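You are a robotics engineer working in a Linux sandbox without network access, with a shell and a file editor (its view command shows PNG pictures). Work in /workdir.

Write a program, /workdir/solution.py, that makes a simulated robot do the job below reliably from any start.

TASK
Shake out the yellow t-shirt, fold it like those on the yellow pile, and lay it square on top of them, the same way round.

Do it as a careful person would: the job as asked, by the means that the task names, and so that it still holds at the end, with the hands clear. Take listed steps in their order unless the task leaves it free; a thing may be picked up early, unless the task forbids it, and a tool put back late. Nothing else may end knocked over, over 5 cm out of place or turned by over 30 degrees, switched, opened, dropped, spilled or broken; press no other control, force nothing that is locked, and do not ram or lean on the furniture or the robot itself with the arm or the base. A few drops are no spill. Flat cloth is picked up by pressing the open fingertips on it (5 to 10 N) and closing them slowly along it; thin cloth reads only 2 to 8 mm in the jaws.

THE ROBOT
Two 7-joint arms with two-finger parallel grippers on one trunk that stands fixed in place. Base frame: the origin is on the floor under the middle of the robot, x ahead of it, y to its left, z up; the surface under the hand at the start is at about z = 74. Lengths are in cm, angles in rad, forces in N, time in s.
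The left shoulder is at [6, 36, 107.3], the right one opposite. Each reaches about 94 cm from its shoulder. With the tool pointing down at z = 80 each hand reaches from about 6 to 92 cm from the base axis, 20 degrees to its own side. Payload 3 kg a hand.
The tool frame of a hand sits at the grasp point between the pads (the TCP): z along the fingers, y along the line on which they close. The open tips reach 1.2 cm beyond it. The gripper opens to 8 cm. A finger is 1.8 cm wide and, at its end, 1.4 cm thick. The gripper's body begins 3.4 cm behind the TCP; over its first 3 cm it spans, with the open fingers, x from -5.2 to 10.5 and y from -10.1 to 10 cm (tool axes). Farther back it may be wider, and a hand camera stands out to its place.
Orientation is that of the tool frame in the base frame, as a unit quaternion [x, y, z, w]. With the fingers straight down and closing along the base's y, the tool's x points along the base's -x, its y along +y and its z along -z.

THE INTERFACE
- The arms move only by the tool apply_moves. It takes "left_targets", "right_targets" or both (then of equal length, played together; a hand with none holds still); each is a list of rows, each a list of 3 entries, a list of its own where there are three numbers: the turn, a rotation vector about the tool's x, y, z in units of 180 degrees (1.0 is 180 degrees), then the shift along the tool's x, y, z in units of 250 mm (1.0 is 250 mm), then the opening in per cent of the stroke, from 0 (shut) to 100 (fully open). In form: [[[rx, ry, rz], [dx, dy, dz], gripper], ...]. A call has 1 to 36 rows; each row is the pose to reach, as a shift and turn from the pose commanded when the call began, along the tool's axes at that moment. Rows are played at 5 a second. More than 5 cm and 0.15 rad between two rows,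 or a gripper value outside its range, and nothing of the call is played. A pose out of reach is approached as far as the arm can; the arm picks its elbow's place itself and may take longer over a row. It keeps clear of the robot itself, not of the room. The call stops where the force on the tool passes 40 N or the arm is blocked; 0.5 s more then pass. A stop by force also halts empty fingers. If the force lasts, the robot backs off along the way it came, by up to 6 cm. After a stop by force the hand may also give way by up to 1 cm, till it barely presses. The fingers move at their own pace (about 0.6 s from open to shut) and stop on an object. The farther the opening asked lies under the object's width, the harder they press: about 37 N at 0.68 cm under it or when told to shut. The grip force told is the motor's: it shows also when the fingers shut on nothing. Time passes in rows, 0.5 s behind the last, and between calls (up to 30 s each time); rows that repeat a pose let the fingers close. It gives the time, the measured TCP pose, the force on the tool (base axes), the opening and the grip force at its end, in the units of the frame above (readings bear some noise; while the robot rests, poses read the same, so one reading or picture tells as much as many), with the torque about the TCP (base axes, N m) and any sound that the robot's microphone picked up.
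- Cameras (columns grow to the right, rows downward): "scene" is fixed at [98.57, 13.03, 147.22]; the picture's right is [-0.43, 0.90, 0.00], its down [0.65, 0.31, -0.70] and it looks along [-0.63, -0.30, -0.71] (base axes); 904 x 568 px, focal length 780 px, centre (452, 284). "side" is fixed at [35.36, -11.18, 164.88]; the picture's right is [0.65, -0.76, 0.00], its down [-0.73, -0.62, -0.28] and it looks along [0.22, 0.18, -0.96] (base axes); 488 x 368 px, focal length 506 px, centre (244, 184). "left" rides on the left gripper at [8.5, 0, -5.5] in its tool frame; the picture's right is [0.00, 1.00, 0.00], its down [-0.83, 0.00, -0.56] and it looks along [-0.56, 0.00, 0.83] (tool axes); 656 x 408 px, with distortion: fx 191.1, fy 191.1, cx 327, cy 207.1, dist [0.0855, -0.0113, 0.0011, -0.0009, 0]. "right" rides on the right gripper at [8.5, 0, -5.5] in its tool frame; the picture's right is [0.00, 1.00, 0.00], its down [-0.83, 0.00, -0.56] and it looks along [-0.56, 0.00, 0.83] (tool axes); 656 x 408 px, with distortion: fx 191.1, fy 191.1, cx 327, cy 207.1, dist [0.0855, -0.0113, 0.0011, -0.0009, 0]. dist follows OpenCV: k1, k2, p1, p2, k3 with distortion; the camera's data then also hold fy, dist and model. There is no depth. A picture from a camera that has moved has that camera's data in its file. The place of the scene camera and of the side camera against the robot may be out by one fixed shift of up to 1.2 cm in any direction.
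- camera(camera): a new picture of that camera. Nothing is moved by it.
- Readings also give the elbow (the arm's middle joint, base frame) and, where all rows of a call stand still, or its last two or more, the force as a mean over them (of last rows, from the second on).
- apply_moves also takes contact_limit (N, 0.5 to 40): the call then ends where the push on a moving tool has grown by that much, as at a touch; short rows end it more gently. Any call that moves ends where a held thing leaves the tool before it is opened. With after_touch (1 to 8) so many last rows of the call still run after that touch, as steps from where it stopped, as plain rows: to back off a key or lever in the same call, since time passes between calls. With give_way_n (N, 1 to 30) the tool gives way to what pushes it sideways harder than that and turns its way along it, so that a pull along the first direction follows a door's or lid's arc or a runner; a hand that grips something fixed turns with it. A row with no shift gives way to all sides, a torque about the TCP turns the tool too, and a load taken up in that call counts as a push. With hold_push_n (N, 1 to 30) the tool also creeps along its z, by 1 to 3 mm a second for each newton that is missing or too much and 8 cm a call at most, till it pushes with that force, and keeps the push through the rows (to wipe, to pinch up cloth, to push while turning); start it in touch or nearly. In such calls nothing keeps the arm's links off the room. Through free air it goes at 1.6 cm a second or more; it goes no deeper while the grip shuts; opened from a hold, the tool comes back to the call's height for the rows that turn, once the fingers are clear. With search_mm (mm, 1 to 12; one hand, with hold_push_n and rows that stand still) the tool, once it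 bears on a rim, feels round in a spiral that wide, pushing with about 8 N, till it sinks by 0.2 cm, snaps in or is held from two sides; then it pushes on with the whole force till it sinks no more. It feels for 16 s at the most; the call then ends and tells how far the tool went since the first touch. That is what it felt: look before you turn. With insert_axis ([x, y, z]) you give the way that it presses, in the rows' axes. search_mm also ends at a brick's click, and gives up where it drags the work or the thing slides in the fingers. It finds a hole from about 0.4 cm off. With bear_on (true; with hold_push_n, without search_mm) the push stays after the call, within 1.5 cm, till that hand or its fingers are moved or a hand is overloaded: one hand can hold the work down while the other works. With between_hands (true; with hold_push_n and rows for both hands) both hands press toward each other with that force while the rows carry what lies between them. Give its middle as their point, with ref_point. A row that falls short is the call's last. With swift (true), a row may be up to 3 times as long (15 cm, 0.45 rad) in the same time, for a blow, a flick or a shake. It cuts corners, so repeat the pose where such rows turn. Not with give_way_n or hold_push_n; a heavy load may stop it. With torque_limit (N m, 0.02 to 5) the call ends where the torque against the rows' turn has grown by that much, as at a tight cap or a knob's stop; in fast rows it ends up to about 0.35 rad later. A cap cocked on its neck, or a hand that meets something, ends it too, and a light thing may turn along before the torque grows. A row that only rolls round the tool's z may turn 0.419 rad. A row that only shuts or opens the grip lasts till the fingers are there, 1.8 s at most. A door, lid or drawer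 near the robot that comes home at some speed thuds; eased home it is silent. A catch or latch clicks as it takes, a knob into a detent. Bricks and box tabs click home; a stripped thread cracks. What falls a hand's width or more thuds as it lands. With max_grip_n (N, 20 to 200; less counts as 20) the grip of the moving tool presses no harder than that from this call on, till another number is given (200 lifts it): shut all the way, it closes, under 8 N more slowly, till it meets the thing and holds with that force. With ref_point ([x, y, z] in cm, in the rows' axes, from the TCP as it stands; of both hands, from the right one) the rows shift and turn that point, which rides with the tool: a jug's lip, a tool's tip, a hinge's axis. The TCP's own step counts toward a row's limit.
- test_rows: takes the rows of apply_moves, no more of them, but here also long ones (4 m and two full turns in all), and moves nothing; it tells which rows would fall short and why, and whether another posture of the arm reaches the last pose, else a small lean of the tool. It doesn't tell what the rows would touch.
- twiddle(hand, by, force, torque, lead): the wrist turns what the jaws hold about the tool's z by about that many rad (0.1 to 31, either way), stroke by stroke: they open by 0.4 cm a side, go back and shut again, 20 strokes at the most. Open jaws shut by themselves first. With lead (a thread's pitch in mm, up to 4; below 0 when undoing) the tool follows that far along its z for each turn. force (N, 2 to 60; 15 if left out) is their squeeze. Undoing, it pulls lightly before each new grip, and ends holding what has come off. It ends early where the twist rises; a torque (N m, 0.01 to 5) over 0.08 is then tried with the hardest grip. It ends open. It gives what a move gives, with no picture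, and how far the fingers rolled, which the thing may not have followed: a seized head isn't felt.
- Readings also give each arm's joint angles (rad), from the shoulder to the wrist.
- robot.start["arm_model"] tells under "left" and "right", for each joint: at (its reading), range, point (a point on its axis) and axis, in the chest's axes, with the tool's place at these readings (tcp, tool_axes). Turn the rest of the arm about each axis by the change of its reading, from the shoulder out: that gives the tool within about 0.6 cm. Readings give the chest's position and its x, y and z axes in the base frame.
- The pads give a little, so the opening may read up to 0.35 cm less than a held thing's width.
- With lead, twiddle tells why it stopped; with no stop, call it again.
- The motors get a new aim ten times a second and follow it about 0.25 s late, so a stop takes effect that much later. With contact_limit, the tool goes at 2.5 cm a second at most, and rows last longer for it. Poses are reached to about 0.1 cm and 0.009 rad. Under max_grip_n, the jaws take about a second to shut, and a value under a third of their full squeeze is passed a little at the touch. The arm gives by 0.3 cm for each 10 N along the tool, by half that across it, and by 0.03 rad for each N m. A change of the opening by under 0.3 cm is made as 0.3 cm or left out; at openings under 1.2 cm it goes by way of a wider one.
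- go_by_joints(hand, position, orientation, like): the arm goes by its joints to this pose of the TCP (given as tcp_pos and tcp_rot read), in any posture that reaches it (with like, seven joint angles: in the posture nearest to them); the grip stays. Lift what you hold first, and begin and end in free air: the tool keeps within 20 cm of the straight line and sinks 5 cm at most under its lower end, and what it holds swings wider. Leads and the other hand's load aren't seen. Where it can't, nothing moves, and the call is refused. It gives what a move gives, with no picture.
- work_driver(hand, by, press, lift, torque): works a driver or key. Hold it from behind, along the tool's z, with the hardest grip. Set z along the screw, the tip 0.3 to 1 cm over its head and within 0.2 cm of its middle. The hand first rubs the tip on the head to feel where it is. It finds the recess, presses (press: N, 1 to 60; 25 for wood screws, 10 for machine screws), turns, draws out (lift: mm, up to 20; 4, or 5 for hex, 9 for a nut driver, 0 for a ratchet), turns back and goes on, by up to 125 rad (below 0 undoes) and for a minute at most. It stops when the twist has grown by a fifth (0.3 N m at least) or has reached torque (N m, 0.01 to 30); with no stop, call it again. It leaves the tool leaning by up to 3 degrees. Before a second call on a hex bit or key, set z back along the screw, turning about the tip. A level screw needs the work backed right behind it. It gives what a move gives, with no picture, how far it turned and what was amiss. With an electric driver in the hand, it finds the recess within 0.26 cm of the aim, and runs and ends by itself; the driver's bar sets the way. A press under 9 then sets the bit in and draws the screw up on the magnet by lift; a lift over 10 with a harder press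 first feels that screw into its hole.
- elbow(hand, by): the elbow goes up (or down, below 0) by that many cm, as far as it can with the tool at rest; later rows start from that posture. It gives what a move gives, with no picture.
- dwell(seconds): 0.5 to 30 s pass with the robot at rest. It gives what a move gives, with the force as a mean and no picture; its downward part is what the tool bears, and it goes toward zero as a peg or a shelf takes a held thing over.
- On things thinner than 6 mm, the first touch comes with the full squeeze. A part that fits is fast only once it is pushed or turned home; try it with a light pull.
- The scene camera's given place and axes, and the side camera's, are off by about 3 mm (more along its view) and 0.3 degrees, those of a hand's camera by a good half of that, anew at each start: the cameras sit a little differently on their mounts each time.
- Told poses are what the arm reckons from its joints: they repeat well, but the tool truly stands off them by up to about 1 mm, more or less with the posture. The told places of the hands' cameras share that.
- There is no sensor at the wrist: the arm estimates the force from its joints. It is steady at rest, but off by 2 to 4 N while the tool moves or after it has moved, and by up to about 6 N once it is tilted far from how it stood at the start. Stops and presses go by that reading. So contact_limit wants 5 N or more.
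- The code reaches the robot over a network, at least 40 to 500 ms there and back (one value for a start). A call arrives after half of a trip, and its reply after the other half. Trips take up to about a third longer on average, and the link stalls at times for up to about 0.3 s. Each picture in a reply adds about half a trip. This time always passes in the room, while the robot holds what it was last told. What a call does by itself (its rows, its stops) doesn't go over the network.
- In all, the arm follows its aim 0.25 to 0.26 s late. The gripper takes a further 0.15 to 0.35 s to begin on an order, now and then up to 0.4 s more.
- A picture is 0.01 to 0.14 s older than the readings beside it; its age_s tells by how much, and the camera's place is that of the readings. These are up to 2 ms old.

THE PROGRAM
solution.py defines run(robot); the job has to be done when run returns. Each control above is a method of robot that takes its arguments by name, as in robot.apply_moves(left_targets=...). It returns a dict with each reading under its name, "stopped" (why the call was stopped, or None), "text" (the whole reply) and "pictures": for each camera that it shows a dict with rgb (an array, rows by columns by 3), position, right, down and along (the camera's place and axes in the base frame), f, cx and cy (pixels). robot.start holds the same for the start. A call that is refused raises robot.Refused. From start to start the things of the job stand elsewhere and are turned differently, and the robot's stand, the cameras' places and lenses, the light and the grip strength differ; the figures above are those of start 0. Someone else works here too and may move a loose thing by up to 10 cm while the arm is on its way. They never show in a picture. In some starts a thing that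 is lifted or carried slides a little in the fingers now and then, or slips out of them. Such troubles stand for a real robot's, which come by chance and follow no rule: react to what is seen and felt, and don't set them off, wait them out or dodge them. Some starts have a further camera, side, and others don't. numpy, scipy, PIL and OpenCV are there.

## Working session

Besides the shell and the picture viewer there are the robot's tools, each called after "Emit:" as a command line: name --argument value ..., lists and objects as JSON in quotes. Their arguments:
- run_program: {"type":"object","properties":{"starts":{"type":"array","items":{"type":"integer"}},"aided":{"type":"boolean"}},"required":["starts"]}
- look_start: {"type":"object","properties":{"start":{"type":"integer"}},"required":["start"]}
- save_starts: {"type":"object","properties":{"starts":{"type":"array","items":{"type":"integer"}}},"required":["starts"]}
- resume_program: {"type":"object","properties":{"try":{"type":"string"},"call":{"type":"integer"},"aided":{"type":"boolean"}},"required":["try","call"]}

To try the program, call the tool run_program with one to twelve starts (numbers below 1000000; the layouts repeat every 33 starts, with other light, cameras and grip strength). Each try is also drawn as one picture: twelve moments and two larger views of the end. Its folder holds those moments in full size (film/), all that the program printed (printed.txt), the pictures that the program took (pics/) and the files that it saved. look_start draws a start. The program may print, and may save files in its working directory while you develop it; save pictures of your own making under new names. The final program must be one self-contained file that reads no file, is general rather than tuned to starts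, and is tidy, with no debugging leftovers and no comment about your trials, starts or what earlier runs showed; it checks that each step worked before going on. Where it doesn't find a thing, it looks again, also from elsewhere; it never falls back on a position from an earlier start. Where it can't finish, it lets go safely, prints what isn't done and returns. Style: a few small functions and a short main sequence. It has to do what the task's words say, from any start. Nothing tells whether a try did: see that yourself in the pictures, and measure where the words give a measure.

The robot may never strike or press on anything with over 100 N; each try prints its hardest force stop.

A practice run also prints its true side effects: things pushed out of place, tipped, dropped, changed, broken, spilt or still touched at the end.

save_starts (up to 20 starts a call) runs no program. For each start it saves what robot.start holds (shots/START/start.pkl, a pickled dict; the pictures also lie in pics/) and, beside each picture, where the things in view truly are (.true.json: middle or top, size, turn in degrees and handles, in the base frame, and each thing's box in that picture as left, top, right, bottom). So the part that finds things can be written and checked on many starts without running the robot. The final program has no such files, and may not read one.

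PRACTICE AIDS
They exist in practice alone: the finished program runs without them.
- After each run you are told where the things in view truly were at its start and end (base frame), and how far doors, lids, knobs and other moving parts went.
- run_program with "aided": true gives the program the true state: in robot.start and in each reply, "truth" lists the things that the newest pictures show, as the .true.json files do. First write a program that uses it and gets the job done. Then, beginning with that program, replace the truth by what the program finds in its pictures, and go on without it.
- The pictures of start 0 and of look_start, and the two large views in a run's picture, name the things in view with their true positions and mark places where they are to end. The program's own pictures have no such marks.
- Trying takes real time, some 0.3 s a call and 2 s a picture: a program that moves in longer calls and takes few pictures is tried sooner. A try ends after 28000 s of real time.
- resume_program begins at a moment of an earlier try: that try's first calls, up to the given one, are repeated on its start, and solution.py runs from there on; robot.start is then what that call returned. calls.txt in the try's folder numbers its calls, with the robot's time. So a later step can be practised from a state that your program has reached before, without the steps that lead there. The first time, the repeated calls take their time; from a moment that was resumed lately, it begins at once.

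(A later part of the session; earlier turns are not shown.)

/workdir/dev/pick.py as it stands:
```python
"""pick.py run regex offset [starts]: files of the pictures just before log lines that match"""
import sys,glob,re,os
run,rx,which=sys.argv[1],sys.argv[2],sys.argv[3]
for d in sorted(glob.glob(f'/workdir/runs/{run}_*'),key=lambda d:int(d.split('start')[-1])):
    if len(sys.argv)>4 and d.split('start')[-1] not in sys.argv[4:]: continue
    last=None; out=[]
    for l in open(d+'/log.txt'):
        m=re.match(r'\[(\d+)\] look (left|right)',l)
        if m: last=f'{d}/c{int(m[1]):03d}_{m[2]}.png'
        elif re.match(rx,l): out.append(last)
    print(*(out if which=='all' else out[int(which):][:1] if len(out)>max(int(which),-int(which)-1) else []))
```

Emit:
run_program --starts '[116,106,124,102,103,118,123,109,132,114,122,111]' --aided false

```text
start 116: the program ran to its end; ended at 442 s after 213 calls; force stops 0; side effects: none; picture: runs/035_start116/film.png
truly, at the start (base frame, cm): yellow t-shirt middle [74.4, 12.8, 77.0], its own corners (two of the hem, then the upper outer ends) [[68.1, 17.8, 74.2], [72.2, 10.6, 74.5], [69.8, 5.4, 74.1], [72.9, 23.2, 74.1]], the middle of its top edge [82.4, 6.5, 74.9], 18% lying open; potted nerve plant middle [59.0, 56.5, 77.3], turned -90.0 degrees; folded yellow t-shirt middle [76.0, -33.3, 77.1], turned -89.0 degrees; folded yellow t-shirt middle [76.8, -32.8, 75.0], turned -91.0 degrees; potted moss middle [59.0, 64.0, 76.5], turned -90.0 degrees
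truly, at the end (base frame, cm): yellow t-shirt middle [67.2, 38.9, 77.1], its own corners (two of the hem, then the upper outer ends) [[76.3, 40.3, 77.0], [76.1, 37.4, 74.5], [71.0, 35.9, 75.0], [69.3, 41.3, 80.6]], the middle of its top edge [73.7, 45.9, 76.7], 18% lying open; folded yellow t-shirt middle [77.3, -33.0, 77.1], turned -84.0 degrees; folded yellow t-shirt middle [78.5, -32.4, 75.0], turned -83.0 degrees; potted nerve plant middle [59.0, 56.5, 77.3], turned -90.0 degrees; potted moss middle [59.0, 64.0, 76.5], turned -90.0 degrees
The shirt is not folded and stacked: the right hand fell short.
Clearing up is not finished: the right hand fell short.
Clearing up is not finished: the right hand fell short.

start 106: the program ran to its end; ended at 1737 s after 679 calls; force stops 0; side effects: none; picture: runs/035_start106/film.png
truly, at the start (base frame, cm): yellow t-shirt middle [47.3, 28.9, 77.0], its own corners (two of the hem, then the upper outer ends) [[39.2, 29.3, 74.2], [46.8, 25.9, 74.5], [47.9, 20.3, 74.1], [39.9, 36.4, 74.1]], the middle of its top edge [57.4, 28.7, 74.9], 18% lying open; folded yellow t-shirt middle [46.0, -13.3, 77.1], turned -89.0 degrees; folded yellow t-shirt middle [46.8, -12.8, 75.0], turned -91.0 degrees; potted nerve plant middle [29.0, 76.5, 77.3], turned -90.0 degrees; glasshouse roof middle [39.0, 84.0, 77.3], turned -90.0 degrees; potted moss middle [29.0, 84.0, 76.5], turned -90.0 degrees
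truly, at the end (base frame, cm): yellow t-shirt middle [48.5, 57.1, 76.3], its own corners (two of the hem, then the upper outer ends) [[44.8, 33.3, 74.3], [42.8, 47.1, 74.3], [54.1, 71.5, 74.1], [56.9, 62.3, 75.0]], the middle of its top edge [55.9, 61.5, 74.8], 28% lying open; folded yellow t-shirt middle [46.0, -13.3, 77.1], turned -89.0 degrees; folded yellow t-shirt middle [46.8, -12.8, 75.0], turned -91.0 degrees; potted nerve plant middle [29.0, 76.5, 77.3], turned -90.0 degrees; glasshouse roof middle [39.0, 84.0, 77.3], turned -90.0 degrees; potted moss middle [29.0, 84.0, 76.5], turned -90.0 degrees; eaves frame middle [53.0, 84.0, 74.5], turned -90.0 degrees
The shirt is not folded and stacked: the shirt did not come open.

start 124: the program ran to its end; ended at 504 s after 233 calls; force stops 1, the hardest at 40 N; side effects: none; picture: runs/035_start124/film.png
truly, at the start (base frame, cm): yellow t-shirt middle [66.0, -2.9, 77.0], its own corners (two of the hem, then the upper outer ends) [[58.6, 0.0, 74.2], [64.6, -5.6, 74.5], [63.8, -11.3, 74.1], [61.6, 6.6, 74.1]], the middle of its top edge [75.5, -6.6, 74.9], 18% lying open; folded yellow t-shirt middle [66.0, -43.3, 77.1], turned -89.0 degrees; folded yellow t-shirt middle [66.8, -42.8, 75.0], turned -91.0 degrees; potted nerve plant middle [49.0, 46.5, 77.3], turned -90.0 degrees
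truly, at the end (base frame, cm): yellow t-shirt middle [64.6, -43.6, 79.4], its own corners (two of the hem, then the upper outer ends) [[76.1, -36.5, 79.1], [74.1, -52.6, 79.2], [71.2, -48.0, 79.5], [68.1, -45.0, 79.1]], the middle of its top edge [76.7, -40.5, 78.7], 29% lying open; folded yellow t-shirt middle [66.2, -43.0, 77.1], turned -87.0 degrees; folded yellow t-shirt middle [67.3, -43.3, 75.0], turned -87.0 degrees; potted nerve plant middle [49.0, 46.5, 77.3], turned -90.0 degrees; potted moss middle [49.0, 54.0, 76.5], turned -90.0 degrees; glasshouse roof middle [59.0, 54.0, 77.3], turned -90.0 degrees

start 102: the program ran to its end; ended at 298 s after 141 calls; force stops 0; side effects: none; picture: runs/035_start102/film.png
truly, at the start (base frame, cm): yellow t-shirt middle [66.5, -9.5, 77.0], its own corners (two of the hem, then the upper outer ends) [[59.3, -6.0, 74.2], [64.9, -12.1, 74.5], [63.7, -17.6, 74.1], [62.8, 0.3, 74.1]], the middle of its top edge [75.8, -13.8, 74.9], 18% lying open; folded yellow t-shirt middle [61.0, -48.3, 77.1], turned -89.0 degrees; folded yellow t-shirt middle [61.9, -47.8, 75.0], turned -91.0 degrees; potted nerve plant middle [44.0, 41.5, 77.3], turned -90.0 degrees
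truly, at the end (base frame, cm): yellow t-shirt middle [59.1, -49.6, 79.4], its own corners (two of the hem, then the upper outer ends) [[71.9, -41.7, 78.7], [68.7, -54.4, 79.7], [62.8, -49.7, 79.0], [64.8, -51.5, 80.5]], the middle of its top edge [71.2, -51.0, 78.3], 29% lying open; folded yellow t-shirt middle [60.2, -48.3, 77.1], turned -92.0 degrees; folded yellow t-shirt middle [60.9, -48.8, 75.0], turned -93.0 degrees; potted nerve plant middle [44.0, 41.5, 77.3], turned -90.0 degrees; potted moss middle [44.0, 49.0, 76.5], turned -90.0 degrees; glasshouse roof middle [54.0, 49.0, 77.3], turned -90.0 degrees

start 103: the program ran to its end; ended at 1474 s after 568 calls; force stops 2, the hardest at 40 N; side effects: none; picture: runs/035_start103/film.png
truly, at the start (base frame, cm): yellow t-shirt middle [59.9, 27.8, 77.0], its own corners (two of the hem, then the upper outer ends) [[51.9, 28.8, 74.2], [59.1, 24.8, 74.5], [59.8, 19.1, 74.1], [53.2, 35.9, 74.1]], the middle of its top edge [70.0, 26.7, 74.9], 17% lying open; potted nerve plant middle [34.0, 71.5, 77.3], turned -90.0 degrees; folded yellow t-shirt middle [51.0, -18.3, 77.1], turned -89.0 degrees; folded yellow t-shirt middle [51.8, -17.8, 75.0], turned -91.0 degrees; glasshouse roof middle [44.0, 79.0, 77.3], turned -90.0 degrees; potted moss middle [34.0, 79.0, 76.5], turned -90.0 degrees; eaves frame middle [58.0, 79.0, 74.5], turned -90.0 degrees
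truly, at the end (base frame, cm): yellow t-shirt middle [49.7, -18.9, 79.4], its own corners (two of the hem, then the upper outer ends) [[61.2, -12.8, 78.4], [60.6, -25.7, 79.4], [56.6, -23.0, 79.7], [54.0, -21.8, 79.8]], the middle of its top edge [61.6, -19.0, 78.4], 29% lying open; folded yellow t-shirt middle [50.9, -18.3, 77.1], turned -89.0 degrees; folded yellow t-shirt middle [51.8, -17.8, 75.0], turned -91.0 degrees; potted nerve plant middle [34.0, 71.5, 77.3], turned -90.0 degrees; glasshouse roof middle [44.0, 79.0, 77.3], turned -90.0 degrees; potted moss middle [34.0, 79.0, 76.5], turned -90.0 degrees

start 118: the program ran to its end; ended at 210 s after 106 calls; force stops 0; side effects: none; picture: runs/035_start118/film.png
truly, at the start (base frame, cm): yellow t-shirt middle [56.0, -7.3, 77.0], its own corners (two of the hem, then the upper outer ends) [[48.0, -6.4, 74.2], [55.2, -10.3, 74.5], [56.0, -16.0, 74.1], [49.2, 0.7, 74.1]], the middle of its top edge [66.1, -8.3, 74.9], 18% lying open; folded yellow t-shirt middle [51.0, -48.3, 77.1], turned -89.0 degrees; folded yellow t-shirt middle [51.9, -47.8, 75.0], turned -91.0 degrees; potted nerve plant middle [34.0, 41.5, 77.3], turned -90.0 degrees
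truly, at the end (base frame, cm): yellow t-shirt middle [49.6, -49.3, 79.5], its own corners (two of the hem, then the upper outer ends) [[60.1, -37.7, 79.3], [61.0, -52.2, 79.3], [52.4, -48.2, 80.7], [55.3, -48.0, 80.4]], the middle of its top edge [61.6, -49.5, 78.4], 29% lying open; folded yellow t-shirt middle [51.3, -48.4, 77.1], turned -86.0 degrees; folded yellow t-shirt middle [52.6, -48.4, 75.0], turned -87.0 degrees; glasshouse roof middle [44.0, 49.0, 77.3], turned -90.0 degrees; potted nerve plant middle [34.0, 41.5, 77.3], turned -90.0 degrees; potted moss middle [34.0, 49.0, 76.5], turned -90.0 degrees; eaves frame middle [58.0, 49.0, 74.5], turned -90.0 degrees

start 123: the program ran to its end; ended at 760 s after 289 calls; force stops 0; side effects: none; picture: runs/035_start123/film.png
truly, at the start (base frame, cm): yellow t-shirt middle [64.1, 21.4, 77.0], its own corners (two of the hem, then the upper outer ends) [[56.1, 20.5, 74.2], [64.1, 18.3, 74.5], [66.1, 13.0, 74.1], [55.7, 27.7, 74.1]], the middle of its top edge [74.2, 22.7, 74.9], 18% lying open; folded yellow t-shirt middle [61.0, -23.3, 77.1], turned -89.0 degrees; folded yellow t-shirt middle [61.8, -22.8, 75.0], turned -91.0 degrees; potted nerve plant middle [44.0, 66.5, 77.3], turned -90.0 degrees
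truly, at the end (base frame, cm): yellow t-shirt middle [59.5, -23.7, 79.6], its own corners (two of the hem, then the upper outer ends) [[70.2, -19.6, 79.3], [69.5, -28.4, 80.3], [64.5, -22.7, 78.7], [63.6, -25.0, 80.4]], the middle of its top edge [71.3, -24.1, 78.9], 27% lying open; folded yellow t-shirt middle [61.0, -23.3, 77.1], turned -89.0 degrees; folded yellow t-shirt middle [61.8, -22.8, 75.0], turned -91.0 degrees; potted nerve plant middle [44.0, 66.5, 77.3], turned -90.0 degrees; potted moss middle [44.0, 74.0, 76.5], turned -90.0 degrees; glasshouse roof middle [54.0, 74.0, 77.3], turned -90.0 degrees

start 109: the program ran to its end; ended at 173 s after 83 calls; force stops 0; side effects: none; picture: runs/035_start109/film.png
truly, at the start (base frame, cm): yellow t-shirt middle [53.3, -5.0, 77.0], its own corners (two of the hem, then the upper outer ends) [[46.1, -1.5, 74.2], [51.7, -7.6, 74.5], [50.5, -13.2, 74.1], [49.7, 4.8, 74.1]], the middle of its top edge [62.5, -9.4, 74.9], 18% lying open; folded yellow t-shirt middle [46.0, -43.3, 77.1], turned -89.0 degrees; folded yellow t-shirt middle [46.8, -42.8, 75.0], turned -91.0 degrees
truly, at the end (base frame, cm): yellow t-shirt middle [44.8, -43.0, 79.4], its own corners (two of the hem, then the upper outer ends) [[56.3, -32.5, 79.6], [56.5, -47.5, 78.9], [51.0, -44.5, 78.8], [49.4, -44.6, 79.2]], the middle of its top edge [57.0, -41.7, 78.7], 29% lying open; folded yellow t-shirt middle [46.0, -43.3, 77.1], turned -89.0 degrees; folded yellow t-shirt middle [46.8, -42.8, 75.0], turned -91.0 degrees; glasshouse roof middle [39.0, 54.0, 77.3], turned -90.0 degrees; potted nerve plant middle [29.0, 46.5, 77.3], turned -90.0 degrees; potted moss middle [29.0, 54.0, 76.5],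 turned -90.0 degrees; eaves frame middle [53.0, 54.0, 74.5], turned -90.0 degrees

start 132: the program ran to its end; ended at 236 s after 105 calls; force stops 0; side effects: none; picture: runs/035_start132/film.png
truly, at the start (base frame, cm): yellow t-shirt middle [57.6, 2.6, 77.0], its own corners (two of the hem, then the upper outer ends) [[50.0, 5.3, 74.2], [56.3, -0.1, 74.5], [55.8, -5.8, 74.1], [52.8, 11.9, 74.1]], the middle of its top edge [67.3, -0.6, 74.9], 18% lying open; folded yellow t-shirt middle [56.0, -43.3, 77.1], turned -89.0 degrees; folded yellow t-shirt middle [56.8, -42.8, 75.0], turned -91.0 degrees; potted nerve plant middle [39.0, 46.5, 77.3], turned -90.0 degrees
truly, at the end (base frame, cm): yellow t-shirt middle [54.1, -43.8, 79.5], its own corners (two of the hem, then the upper outer ends) [[66.1, -37.2, 78.7], [64.7, -46.2, 79.6], [59.9, -41.5, 78.7], [58.3, -43.2, 79.3]], the middle of its top edge [65.7, -44.8, 79.4], 27% lying open; folded yellow t-shirt middle [55.3, -43.3, 77.1], turned -92.0 degrees; folded yellow t-shirt middle [56.1, -43.8, 75.0], turned -93.0 degrees; potted nerve plant middle [39.0, 46.5, 77.3], turned -90.0 degrees; potted moss middle [39.0, 54.0, 76.5], turned -90.0 degrees; glasshouse roof middle [49.0, 54.0, 77.3], turned -90.0 degrees; eaves frame middle [63.0, 54.0, 74.5], turned -90.0 degrees

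start 114: the program ran to its end; ended at 929 s after 390 calls; force stops 1, the hardest at 40 N; side effects: none; picture: runs/035_start114/film.png
truly, at the start (base frame, cm): yellow t-shirt middle [61.6, 8.9, 77.0], its own corners (two of the hem, then the upper outer ends) [[53.9, 11.3, 74.2], [60.4, 6.1, 74.5], [60.1, 0.4, 74.1], [56.4, 18.0, 74.1]], the middle of its top edge [71.4, 6.1, 74.9], 18% lying open; folded yellow t-shirt middle [61.0, -38.3, 77.1], turned -89.0 degrees; folded yellow t-shirt middle [61.8, -37.8, 75.0], turned -91.0 degrees; potted nerve plant middle [44.0, 51.5, 77.3], turned -90.0 degrees; potted moss middle [44.0, 59.0, 76.5], turned -90.0 degrees; glasshouse roof middle [54.0, 59.0, 77.3], turned -90.0 degrees
truly, at the end (base frame, cm): yellow t-shirt middle [59.9, -40.0, 79.5], its own corners (two of the hem, then the upper outer ends) [[72.1, -31.2, 78.5], [71.7, -46.4, 80.0], [66.0, -44.0, 79.2], [63.9, -41.4, 79.1]], the middle of its top edge [71.8, -39.3, 78.7], 29% lying open; folded yellow t-shirt middle [60.6, -38.9, 77.1], turned -87.0 degrees; potted nerve plant middle [44.0, 51.5, 77.3], turned -90.0 degrees; folded yellow t-shirt middle [61.7, -38.9, 75.0], turned -88.0 degrees; potted moss middle [44.0, 59.0, 76.5], turned -90.0 degrees; glasshouse roof middle [54.0, 59.0, 77.3], turned -90.0 degrees

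start 122: the program ran to its end; ended at 1123 s after 461 calls; force stops 2, the hardest at 40 N; side effects: none; picture: runs/035_start122/film.png
truly, at the start (base frame, cm): yellow t-shirt middle [55.6, 15.2, 77.0], its own corners (two of the hem, then the upper outer ends) [[48.6, 19.2, 74.2], [53.8, 12.8, 74.5], [52.3, 7.3, 74.1], [52.5, 25.3, 74.1]], the middle of its top edge [64.6, 10.4, 74.9], 18% lying open; folded yellow t-shirt middle [46.0, -23.3, 77.1], turned -89.0 degrees; folded yellow t-shirt middle [46.8, -22.8, 75.0], turned -91.0 degrees; potted nerve plant middle [29.0, 66.5, 77.3], turned -90.0 degrees; glasshouse roof middle [39.0, 74.0, 77.3], turned -90.0 degrees; potted moss middle [29.0, 74.0, 76.5], turned -90.0 degrees
truly, at the end (base frame, cm): yellow t-shirt middle [45.1, -23.3, 79.5], its own corners (two of the hem, then the upper outer ends) [[57.6, -16.5, 78.7], [55.3, -30.8, 78.3], [49.9, -23.2, 78.7], [49.5, -27.6, 80.8]], the middle of its top edge [57.3, -23.2, 78.5], 28% lying open; folded yellow t-shirt middle [46.0, -23.3, 77.1], turned -89.0 degrees; folded yellow t-shirt middle [46.8, -22.8, 75.0], turned -91.0 degrees; potted nerve plant middle [29.0, 66.5, 77.3], turned -90.0 degrees; glasshouse roof middle [39.0, 74.0, 77.3], turned -90.0 degrees; potted moss middle [29.0, 74.0, 76.5], turned -90.0 degrees; eaves frame middle [53.0, 74.0, 74.5], turned -90.0 degrees

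start 111: the program ran to its end; ended at 486 s after 221 calls; force stops 1, the hardest at 40 N; side effects: none; picture: runs/035_start111/film.png
truly, at the start (base frame, cm): yellow t-shirt middle [58.0, 14.1, 77.0], its own corners (two of the hem, then the upper outer ends) [[50.0, 13.5, 74.2], [57.8, 11.0, 74.5], [59.5, 5.6, 74.1], [49.9, 20.8, 74.1]], the middle of its top edge [68.1, 14.9, 74.9], 18% lying open; folded yellow t-shirt middle [51.0, -28.3, 77.1], turned -89.0 degrees; folded yellow t-shirt middle [51.8, -27.8, 75.0], turned -91.0 degrees
truly, at the end (base frame, cm): yellow t-shirt middle [49.5, -27.9, 79.4], its own corners (two of the hem, then the upper outer ends) [[60.7, -22.9, 78.5], [60.1, -35.9, 79.7], [56.2, -30.7, 78.9], [52.1, -31.2, 79.3]], the middle of its top edge [62.2, -27.4, 78.4], 27% lying open; folded yellow t-shirt middle [51.0, -28.3, 77.1], turned -89.0 degrees; folded yellow t-shirt middle [51.8, -27.8, 75.0], turned -91.0 degrees; potted nerve plant middle [34.0, 61.5, 77.3], turned -90.0 degrees; glasshouse roof middle [44.0, 69.0, 77.3], turned -90.0 degrees; potted moss middle [34.0, 69.0, 76.5], turned -90.0 degrees; eaves frame middle [58.0, 69.0, 74.5], turned -90.0 degrees
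```

```bash
cd /workdir; for d in runs/035_*; do echo "== $d"; grep -E '^(SETBACK|strip|stack|END)|force on the tool (passed|exceeded)|over 40' $d/log.txt | cut -c1-150; done; NOT=1 Z=79.5 BOX=16,16,0.1 python3 dev/tv.py /tmp/a.png 6 $(python3 dev/pick.py 035 '^stack' all)
```

```text
== runs/035_start102
strip [54.0, -18.0] 1.57 [20.8, 47.1] 0.97 430 [-2.0, 13.7]
strip [54.0, -18.1] 1.57 [20.8, 47.3] 0.967 439 [-2.0, 13.9]
stack [-0.7, -1.5] [2.3, 1.3] [23.3, 25.3] bulge 0.4 390 [1.0, -0.5]
END None
== runs/035_start103
strip [54.8, -2.3] 1.61 [21.3, 47.0] 0.955 404 [-2.7, 14.6]
SETBACK the sides are not folded neatly
SETBACK the shirt did not come open
[341] t=883.7 w=5632 n=11 g35 hold_push_n l:[37.6, -1.1, 75.2] y-1.76 L-0.00,0.00 F[-1.6, 1.3, 0.2] o0.72 q[1.2, -0.2, 0.4, -1.2] STOP stopped in row 
strip [53.9, -2.3] 1.58 [20.8, 46.5] 0.968 397 [-2.6, 13.0]
SETBACK the sides are not folded neatly
[498] t=1300.5 w=7578 n=11 g33 hold_push_n l:[38.1, -3.5, 75.2] y-1.88 L-0.00,0.00 F[-1.2, 2.6, 7.5] o2.66 q[0.3, 0.5, -0.8, -0.4] STOP stopped in row
strip [54.2, -1.5] 1.58 [20.1, 46.8] 0.971 435 [-2.1, 13.3]
stack [-1.0, -0.8] [1.5, 1.1] [22.8, 24.5] bulge 0.7 404 [0.5, 0.5]
END None
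== runs/035_start106
strip [53.8, 3.3] 1.57 [20.8, 47.0] 0.967 406 [-1.8, 13.2]
stack [-1.6, -1.0] [2.1, 1.2] [24.3, 25.0] bulge 1.3 444 [-0.3, -0.2]
SETBACK the shirt does not lie square on the pile
SETBACK the shirt did not come open
SETBACK the shirt did not lie smooth
SETBACK the shirt does not lie open
SETBACK stopped in row 18 (right hand): the held thing left the tool; the commanded pose is now the measured one
SETBACK the shirt did not come open
END the shirt did not come open
== runs/035_start109
strip [53.5, -18.4] 1.58 [20.3, 47.5] 0.949 439 [-1.1, 14.6]
stack [-2.1, -1.2] [0.0, 1.4] [22.4, 25.1] bulge 0.5 405 [0.3, -0.5]
END None
== runs/035_start111
strip [53.4, -10.9] 1.57 [21.0, 46.8] 0.962 452 [-2.1, 13.9]
stack [-1.8, -1.2] [1.6, 1.1] [23.8, 25.0] bulge 0.7 353 [0.6, -0.6]
SETBACK the shirt does not lie square on the pile
[131] t=277.0 w=2021 n=11 g23 hold_push_n l:[45.4, 24.2, 75.3] y-0.97 L-0.01,0.00 F[-0.6, -0.4, -0.9] o2.33 q[0.6, -0.2, 0.6, -1.1] STOP stopped in ro
strip [53.9, -11.4] 1.58 [19.6, 46.8] 0.969 430 [-2.3, 13.7]
stack [-1.5, -1.3] [-0.2, 1.3] [21.7, 25.2] bulge 0.7 371 [-0.0, 0.5]
END None
== runs/035_start114
strip [54.4, -16.4] 1.57 [21.1, 47.3] 0.955 388 [-2.3, 13.8]
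strip [54.4, -16.4] 1.57 [21.1, 47.3] 0.955 401 [-2.3, 14.0]
stack [-0.3, -1.2] [2.7, 0.6] [23.4, 24.6] bulge 0.4 431 [1.0, -0.1]
SETBACK the shirt does not lie square on the pile
[215] t=496.4 w=3034 n=11 g51 hold_push_n l:[52.2, 21.2, 75.2] y-1.67 L-0.00,-0.00 F[1.4, 0.4, -1.1] o3.53 q[0.4, -0.1, 0.2, -1.5] STOP stopped in row
SETBACK the shirt did not come open
strip [53.9, -16.6] 1.57 [21.5, 47.3] 0.955 414 [-1.8, 13.4]
strip [53.8, -16.6] 1.57 [21.3, 47.3] 0.965 424 [-2.0, 13.4]
stack [-0.9, -1.4] [1.2, 0.6] [22.6, 24.9] bulge 0.3 395 [1.2, 0.4]
END None
== runs/035_start116
strip [64.3, 3.5] 1.59 [21.1, 47.1] 0.962 396 [-2.0, 13.6]
strip [64.3, 3.5] 1.59 [21.1, 47.1] 0.961 418 [-2.0, 13.8]
stack [-1.2, -1.5] [3.0, 0.8] [24.6, 24.9] bulge 1.2 423 [0.4, -0.4]
SETBACK the shirt does not lie square on the pile
SETBACK the right hand fell short
SETBACK the right hand fell short
SETBACK the right hand fell short
SETBACK the right hand fell short
SETBACK the right hand fell short
SETBACK the right hand fell short
SETBACK the right hand fell short
SETBACK the right hand fell short
SETBACK the right hand fell short
SETBACK the right hand fell short
SETBACK the right hand fell short
END the right hand fell short
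== runs/035_start118
strip [53.6, -22.7] 1.57 [21.0, 46.8] 0.97 400 [0.0, 13.2]
strip [53.6, -22.7] 1.57 [21.0, 46.8] 0.969 399 [0.1, 13.2]
stack [-1.2, -0.2] [1.5, 1.8] [23.1, 24.7] bulge 0.6 432 [1.2, 0.2]
END None
== runs/035_start122
strip [55.1, -6.8] 1.62 [21.5, 46.9] 0.953 386 [-3.3, 14.5]
SETBACK the sides are not folded neatly
strip [54.1, -6.1] 1.58 [20.1, 46.4] 0.958 406 [-4.5, 13.8]
SETBACK the sides are not folded neatly
[307] t=744.8 w=4701 n=11 g30 hold_push_n l:[38.6, -7.0, 75.2] y-2.04 L-0.00,-0.00 F[-1.2, -1.0, -1.7] o1.68 q[1.0, -0.1, 0.1, -1.2] STOP stopped in r
SETBACK the shirt does not lie open
[345] t=827.3 w=5094 n=11 g33 hold_push_n l:[34.6, 37.7, 75.6] y1.52 L-0.02,-0.45 F[-2.7, -0.1, 0.7] o2.46 q[0.8, -0.8, 1.5, 0.1] STOP stopped in row 
strip [54.5, -6.1] 1.59 [20.6, 46.9] 0.963 457 [-2.5, 13.9]
stack [-1.1, -1.9] [0.9, 0.9] [22.2, 25.3] bulge 0.5 402 [0.3, -0.3]
END None
== runs/035_start123
SETBACK the shirt does not lie open
strip [53.3, -6.4] 1.58 [20.9, 47.1] 0.963 409 [-3.0, 14.0]
SETBACK the sides are not folded neatly
strip [53.4, -6.8] 1.58 [20.2, 47.4] 0.959 400 [-1.2, 14.3]
stack [0.1, -0.5] [1.1, 1.3] [21.5, 24.5] bulge 0.2 368 [0.9, -0.6]
END None
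== runs/035_start124
strip [54.1, -12.6] 1.57 [22.5, 47.3] 0.957 400 [-2.8, 14.5]
SETBACK the sides are not folded neatly
[126] t=285.4 w=2061 n=11 g21 hold_push_n l:[46.0, -17.5, 75.2] y-2.12 L-0.00,-0.00 F[0.4, -0.1, 2.3] o1.67 q[0.7, 0.3, -0.3, -1.0] STOP stopped in ro
strip [54.9, -12.3] 1.59 [21.1, 46.9] 0.972 408 [-2.1, 13.8]
strip [55.0, -12.3] 1.59 [21.1, 46.9] 0.97 408 [-2.2, 13.8]
stack [-1.1, -0.9] [1.6, 1.6] [23.2, 25.3] bulge 0.8 316 [-0.1, 1.3]
END None
== runs/035_start132
strip [53.7, -18.2] 1.58 [20.5, 47.1] 0.945 471 [-0.2, 14.2]
strip [53.7, -18.4] 1.58 [20.5, 47.3] 0.942 464 [-0.2, 14.4]
stack [-1.1, -1.1] [1.1, 1.2] [22.8, 24.8] bulge 0.4 371 [0.4, 0.3]
END None
```

View /tmp/a.png

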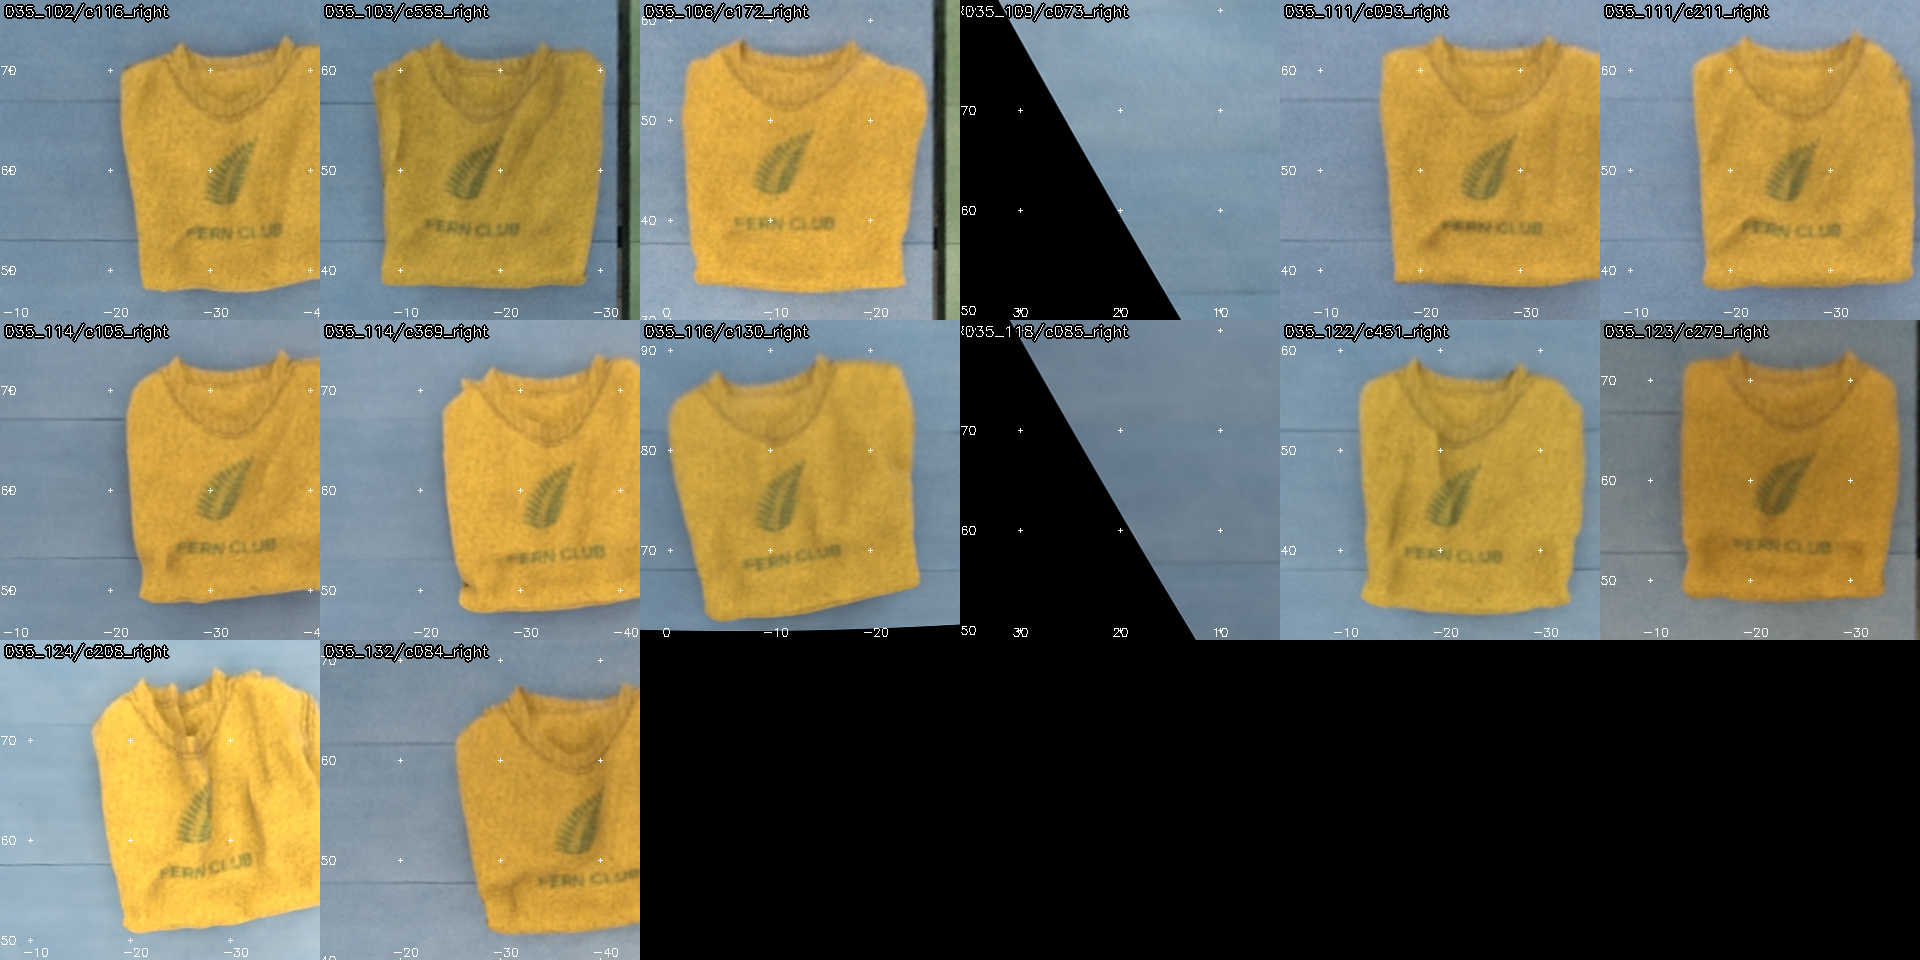

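```bash
cd /workdir; grep -n -A32 '^stack' runs/035_start116/log.txt | cut -c1-330 | head -70; grep -h "STOP" runs/035_*/log.txt | grep -v contact_limit | cut -c1-260
```

```text
154:stack [-1.2, -1.5] [3.0, 0.8] [24.6, 24.9] bulge 1.2 423 [0.4, -0.4]
155-[131] look scene 
156-SETBACK the shirt does not lie square on the pile
157-[132] t=305.3 w=1852 n=2 g52 l:[42.1, 52.4, 114.6] y0.00 L0.00,0.00 F[-1.0, 3.1, 2.7] o3.66 q[-0.5, 0.1, 0.0, -0.5] r:[77.5, -12.2, 112.3] y0.00 L0.04,0.08 F[1.7, 0.5, 1.0] o3.6 q[0.1, 0.3, -0.1, 0.4] 
158-[133] t=306.7 w=1853 n=2 g51 swift l:[42.0, 52.4, 111.5] y0.00 L0.00,0.00 F[-0.7, 2.4, 1.8] o3.66 q[-0.5, 0.1, 0.0, -0.5] 
159-[134] t=308.9 w=1855 n=6 g48 swift r:[41.5, -47.8, 111.3] y0.00 L0.00,0.00 F[1.4, 1.5, 1.6] o3.6 q[-0.4, 0.0, 0.0, -0.3] 
160-[135] t=311.2 w=1857 n=7 g50 swift r:[77.5, -12.2, 109.2] y0.00 L-0.01,0.07 F[1.0, 0.7, 1.0] o7.99 q[0.1, 0.4, -0.2, 0.4] 
161-[136] look right 
162-pile [76.4, -13.0] -2.984 [25.2, 25.4] 0.92
163-[137] t=313.4 w=1860 n=5 g14 swift l:[62.9, 26.3, 115.6] y0.00 L-0.20,0.00 F[0.1, 1.4, 2.4] o7.99 q[-0.2, 0.5, -0.0, 0.2] r:[62.6, -9.9, 115.4] y0.00 L-0.20,0.00 F[1.1, 1.0, 1.4] o7.99 q[0.1, 0.4, -0.1, 0.5] 
164-[138] look left 
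165-[139] look right 
166-[140] t=315.9 w=1865 n=3 g14 swift l:[76.9, 26.2, 115.6] y0.00 L-0.05,-0.02 F[-0.1, 1.8, 2.9] o7.99 q[-0.1, 0.4, -0.2, 0.2] r:[76.7, -10.1, 115.5] y0.00 L0.08,0.10 F[0.5, 0.5, 1.6] o7.99 q[0.1, 0.4, -0.2, 0.4] 
167-[141] look left 
168-[142] look right 
169-[143] t=318.6 w=1870 n=4 g14 swift l:[51.0, 26.3, 115.6] y0.00 L-0.20,0.00 F[0.9, 3.3, 1.5] o7.99 q[-0.3, 0.4, 0.1, 0.1] r:[50.7, -9.9, 115.3] y0.00 L-0.20,0.00 F[2.2, 0.5, 0.0] o7.99 q[-0.0, 0.5, 0.1, 0.5] 
170-[144] look left 
171-[145] look right 
172-[146] t=321.0 w=1874 n=2 g14 l:[50.9, 26.4, 118.6] y0.00 L-0.20,0.00 F[1.0, 1.7, 0.8] o3.6 q[-0.3, 0.4, 0.1, 0.1] r:[50.6, -10.0, 118.3] y0.00 L-0.20,0.00 F[2.1, 0.5, 0.8] o3.66 q[-0.0, 0.5, 0.1, 0.5] 
173-[147] t=322.6 w=1876 n=4 g20 swift l:[42.0, 52.4, 111.6] y0.00 L0.00,0.00 F[0.8, 0.1, 1.9] o3.6 q[-0.5, 0.0, 0.0, -0.5] 
174-[148] t=324.5 w=1878 n=5 g48 swift r:[41.5, -47.9, 111.3] y0.00 L0.00,0.00 F[1.2, 0.5, 1.3] o3.66 q[-0.3, -0.0, -0.0, -0.3] 
175-[149] t=326.8 w=1880 n=6 g50 swift r:[81.6, -11.2, 88.9] y0.00 L0.15,0.00 F[-0.3, 0.3, 1.2] o4.26 q[0.2, 0.2, -0.3, 0.5] 
176-[150] t=328.1 w=1886 n=3 g53 r:[81.6, -11.3, 80.8] y0.00 L0.15,0.00 F[0.3, 0.3, 1.8] o4.26 q[0.2, 0.2, -0.3, 0.5] 
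177-[151] t=331.7 w=1924 n=11 g54 hold_push_n r:[81.7, -11.2, 80.3] y-0.00 L0.15,0.00 F[-0.2, -0.4, 7.4] o0.59 q[0.2, 0.2, -0.3, 0.5] 
178-[152] t=333.2 w=1941 n=3 g52 r:[81.6, -11.2, 93.7] y-0.00 L0.15,0.00 F[1.2, 0.7, 0.6] o0.59 q[0.2, 0.2, -0.2, 0.4] 
179-[153] t=334.3 w=1952 n=2 g52 l:[42.0, 52.4, 114.6] y0.00 L0.00,0.00 F[0.3, 0.5, 2.9] o3.6 q[-0.5, 0.1, 0.0, -0.5] 
180-[154] t=335.4 w=1962 n=2 g52 swift l:[42.0, 52.4, 111.6] y0.00 L0.00,0.00 F[2.1, 1.7, 2.1] o3.6 q[-0.5, 0.1, 0.0, -0.5] 
181-[155] t=340.3 w=2005 n=34 g11 r:[68.2, 31.2, 130.3] y-0.01 L0.95,1.01 F[-1.4, -0.1, -0.3] o0.53 q[0.8, 0.1, -0.2, 0.9] MISS 52.6 
182--0.3]
183-right_moment: [-0.06, 0.15, 0.06]
184-right_opening: 0.53
185-right_finger_force: 15.2
186-right_joint angles: [0.778, 1.075, 0.147, 0.442, -0.229, 0.246, 0.922]
[101] t=248.3 w=1837 n=11 g19 hold_push_n r:[45.6, 23.6, 75.6] y1.19 L0.00,-0.00 F[-0.2, -0.4, 2.7] o0.99 q[0.6, 0.6, -0.7, 0.1] STOP stopped in row 10 (right hand): the held thing left the tool; the commanded pose is now th
[252] t=654.5 w=4489 n=11 g18 hold_push_n r:[49.2, 24.4, 75.7] y1.64 L-0.00,0.00 F[-1.3, 0.7, 3.1] o0.99 q[0.5, 0.7, -0.8, -0.4] STOP stopped in row 10 (right hand): the held thing left the tool; the commanded pose is now th
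[341] t=883.7 w=5632 n=11 g35 hold_push_n l:[37.6, -1.1, 75.2] y-1.76 L-0.00,0.00 F[-1.6, 1.3, 0.2] o0.72 q[1.2, -0.2, 0.4, -1.2] STOP stopped in row 10 (left hand): the force on the tool passed its limit at 40 N (the reading
[443] t=1144.3 w=6803 n=11 g22 hold_push_n r:[42.5, 21.5, 75.7] y0.99 L0.01,-0.00 F[-0.8, -0.5, 3.2] o1.29 q[0.6, 0.5, -0.6, 0.4] STOP stopped in row 10 (right hand): the held thing left the tool; the commanded pose is now th
[498] t=1300.5 w=7578 n=11 g33 hold_push_n l:[38.1, -3.5, 75.2] y-1.88 L-0.00,0.00 F[-1.2, 2.6, 7.5] o2.66 q[0.3, 0.5, -0.8, -0.4] STOP stopped in row 8 (left hand): the force on the tool passed its limit at 40 N (the readings
[468] t=1188.1 w=6987 n=11 g19 hold_push_n r:[43.1, 30.0, 75.6] y1.53 L0.00,-0.00 F[0.9, -1.0, 2.4] o0.91 q[0.7, 0.6, -0.7, -0.2] STOP stopped in row 10 (right hand): the held thing left the tool; the commanded pose is now th
[574] t=1473.3 w=8343 n=31 g17 l:[80.1, 53.2, 108.8] y0.21 L0.01,0.00 F[-0.1, -0.4, 0.8] o0.38 q[0.1, -0.8, 0.6, -0.2] MISS 52.0 r:[80.1, 2.5, 108.7] y1.38 L0.31,0.16 F[1.6, 0.0, 1.2] o0.0 q[0.1, 0.8, -0.7, -0.7] MISS 51.9 STOP stopped in row 18 (right hand): 
[64] t=141.9 w=1115 n=11 g3 hold_push_n l:[59.0, 5.6, 76.0] y-3.14 L-0.38,-0.00 F[0.6, -1.4, 4.9] o1.15 q[0.6, -0.2, 0.4, -2.9] r:[47.6, 5.6, 75.9] y0.01 L0.38,0.00 F[0.1, -1.7, 3.4] o1.13 q[0.2, 0.6, -1.5, 1.9] STOP stopped in row 10 (left hand): the held thi
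[131] t=277.0 w=2021 n=11 g23 hold_push_n l:[45.4, 24.2, 75.3] y-0.97 L-0.01,0.00 F[-0.6, -0.4, -0.9] o2.33 q[0.6, -0.2, 0.6, -1.1] STOP stopped in row 8 (left hand): the force on the tool passed its limit at 40 N (the readings
[215] t=496.4 w=3034 n=11 g51 hold_push_n l:[52.2, 21.2, 75.2] y-1.67 L-0.00,-0.00 F[1.4, 0.4, -1.1] o3.53 q[0.4, -0.1, 0.2, -1.5] STOP stopped in row 7 (left hand): the force on the tool passed its limit at 40 N (the readings
[307] t=744.8 w=4701 n=11 g30 hold_push_n l:[38.6, -7.0, 75.2] y-2.04 L-0.00,-0.00 F[-1.2, -1.0, -1.7] o1.68 q[1.0, -0.1, 0.1, -1.2] STOP stopped in row 9 (left hand): the force on the tool passed its limit at 40 N (the readings
[345] t=827.3 w=5094 n=11 g33 hold_push_n l:[34.6, 37.7, 75.6] y1.52 L-0.02,-0.45 F[-2.7, -0.1, 0.7] o2.46 q[0.8, -0.8, 1.5, 0.1] STOP stopped in row 8 (left hand): the force on the tool passed its limit at 40 N (the readings
[442] t=1088.8 w=6332 n=11 g1 hold_push_n l:[60.0, 17.6, 76.0] y-3.13 L-0.38,-0.01 F[-2.0, -1.6, 2.3] o1.24 q[0.2, 0.1, 0.0, -2.9] r:[48.2, 17.6, 76.0] y0.02 L0.38,0.01 F[-0.3, 1.2, 2.6] o1.16 q[0.7, 0.2, -1.0, 1.7] STOP stopped in row 10 (right hand): the hel
[126] t=285.4 w=2061 n=11 g21 hold_push_n l:[46.0, -17.5, 75.2] y-2.12 L-0.00,-0.00 F[0.4, -0.1, 2.3] o1.67 q[0.7, 0.3, -0.3, -1.0] STOP stopped in row 9 (left hand): the force on the tool passed its limit at 40 N (the readings
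```

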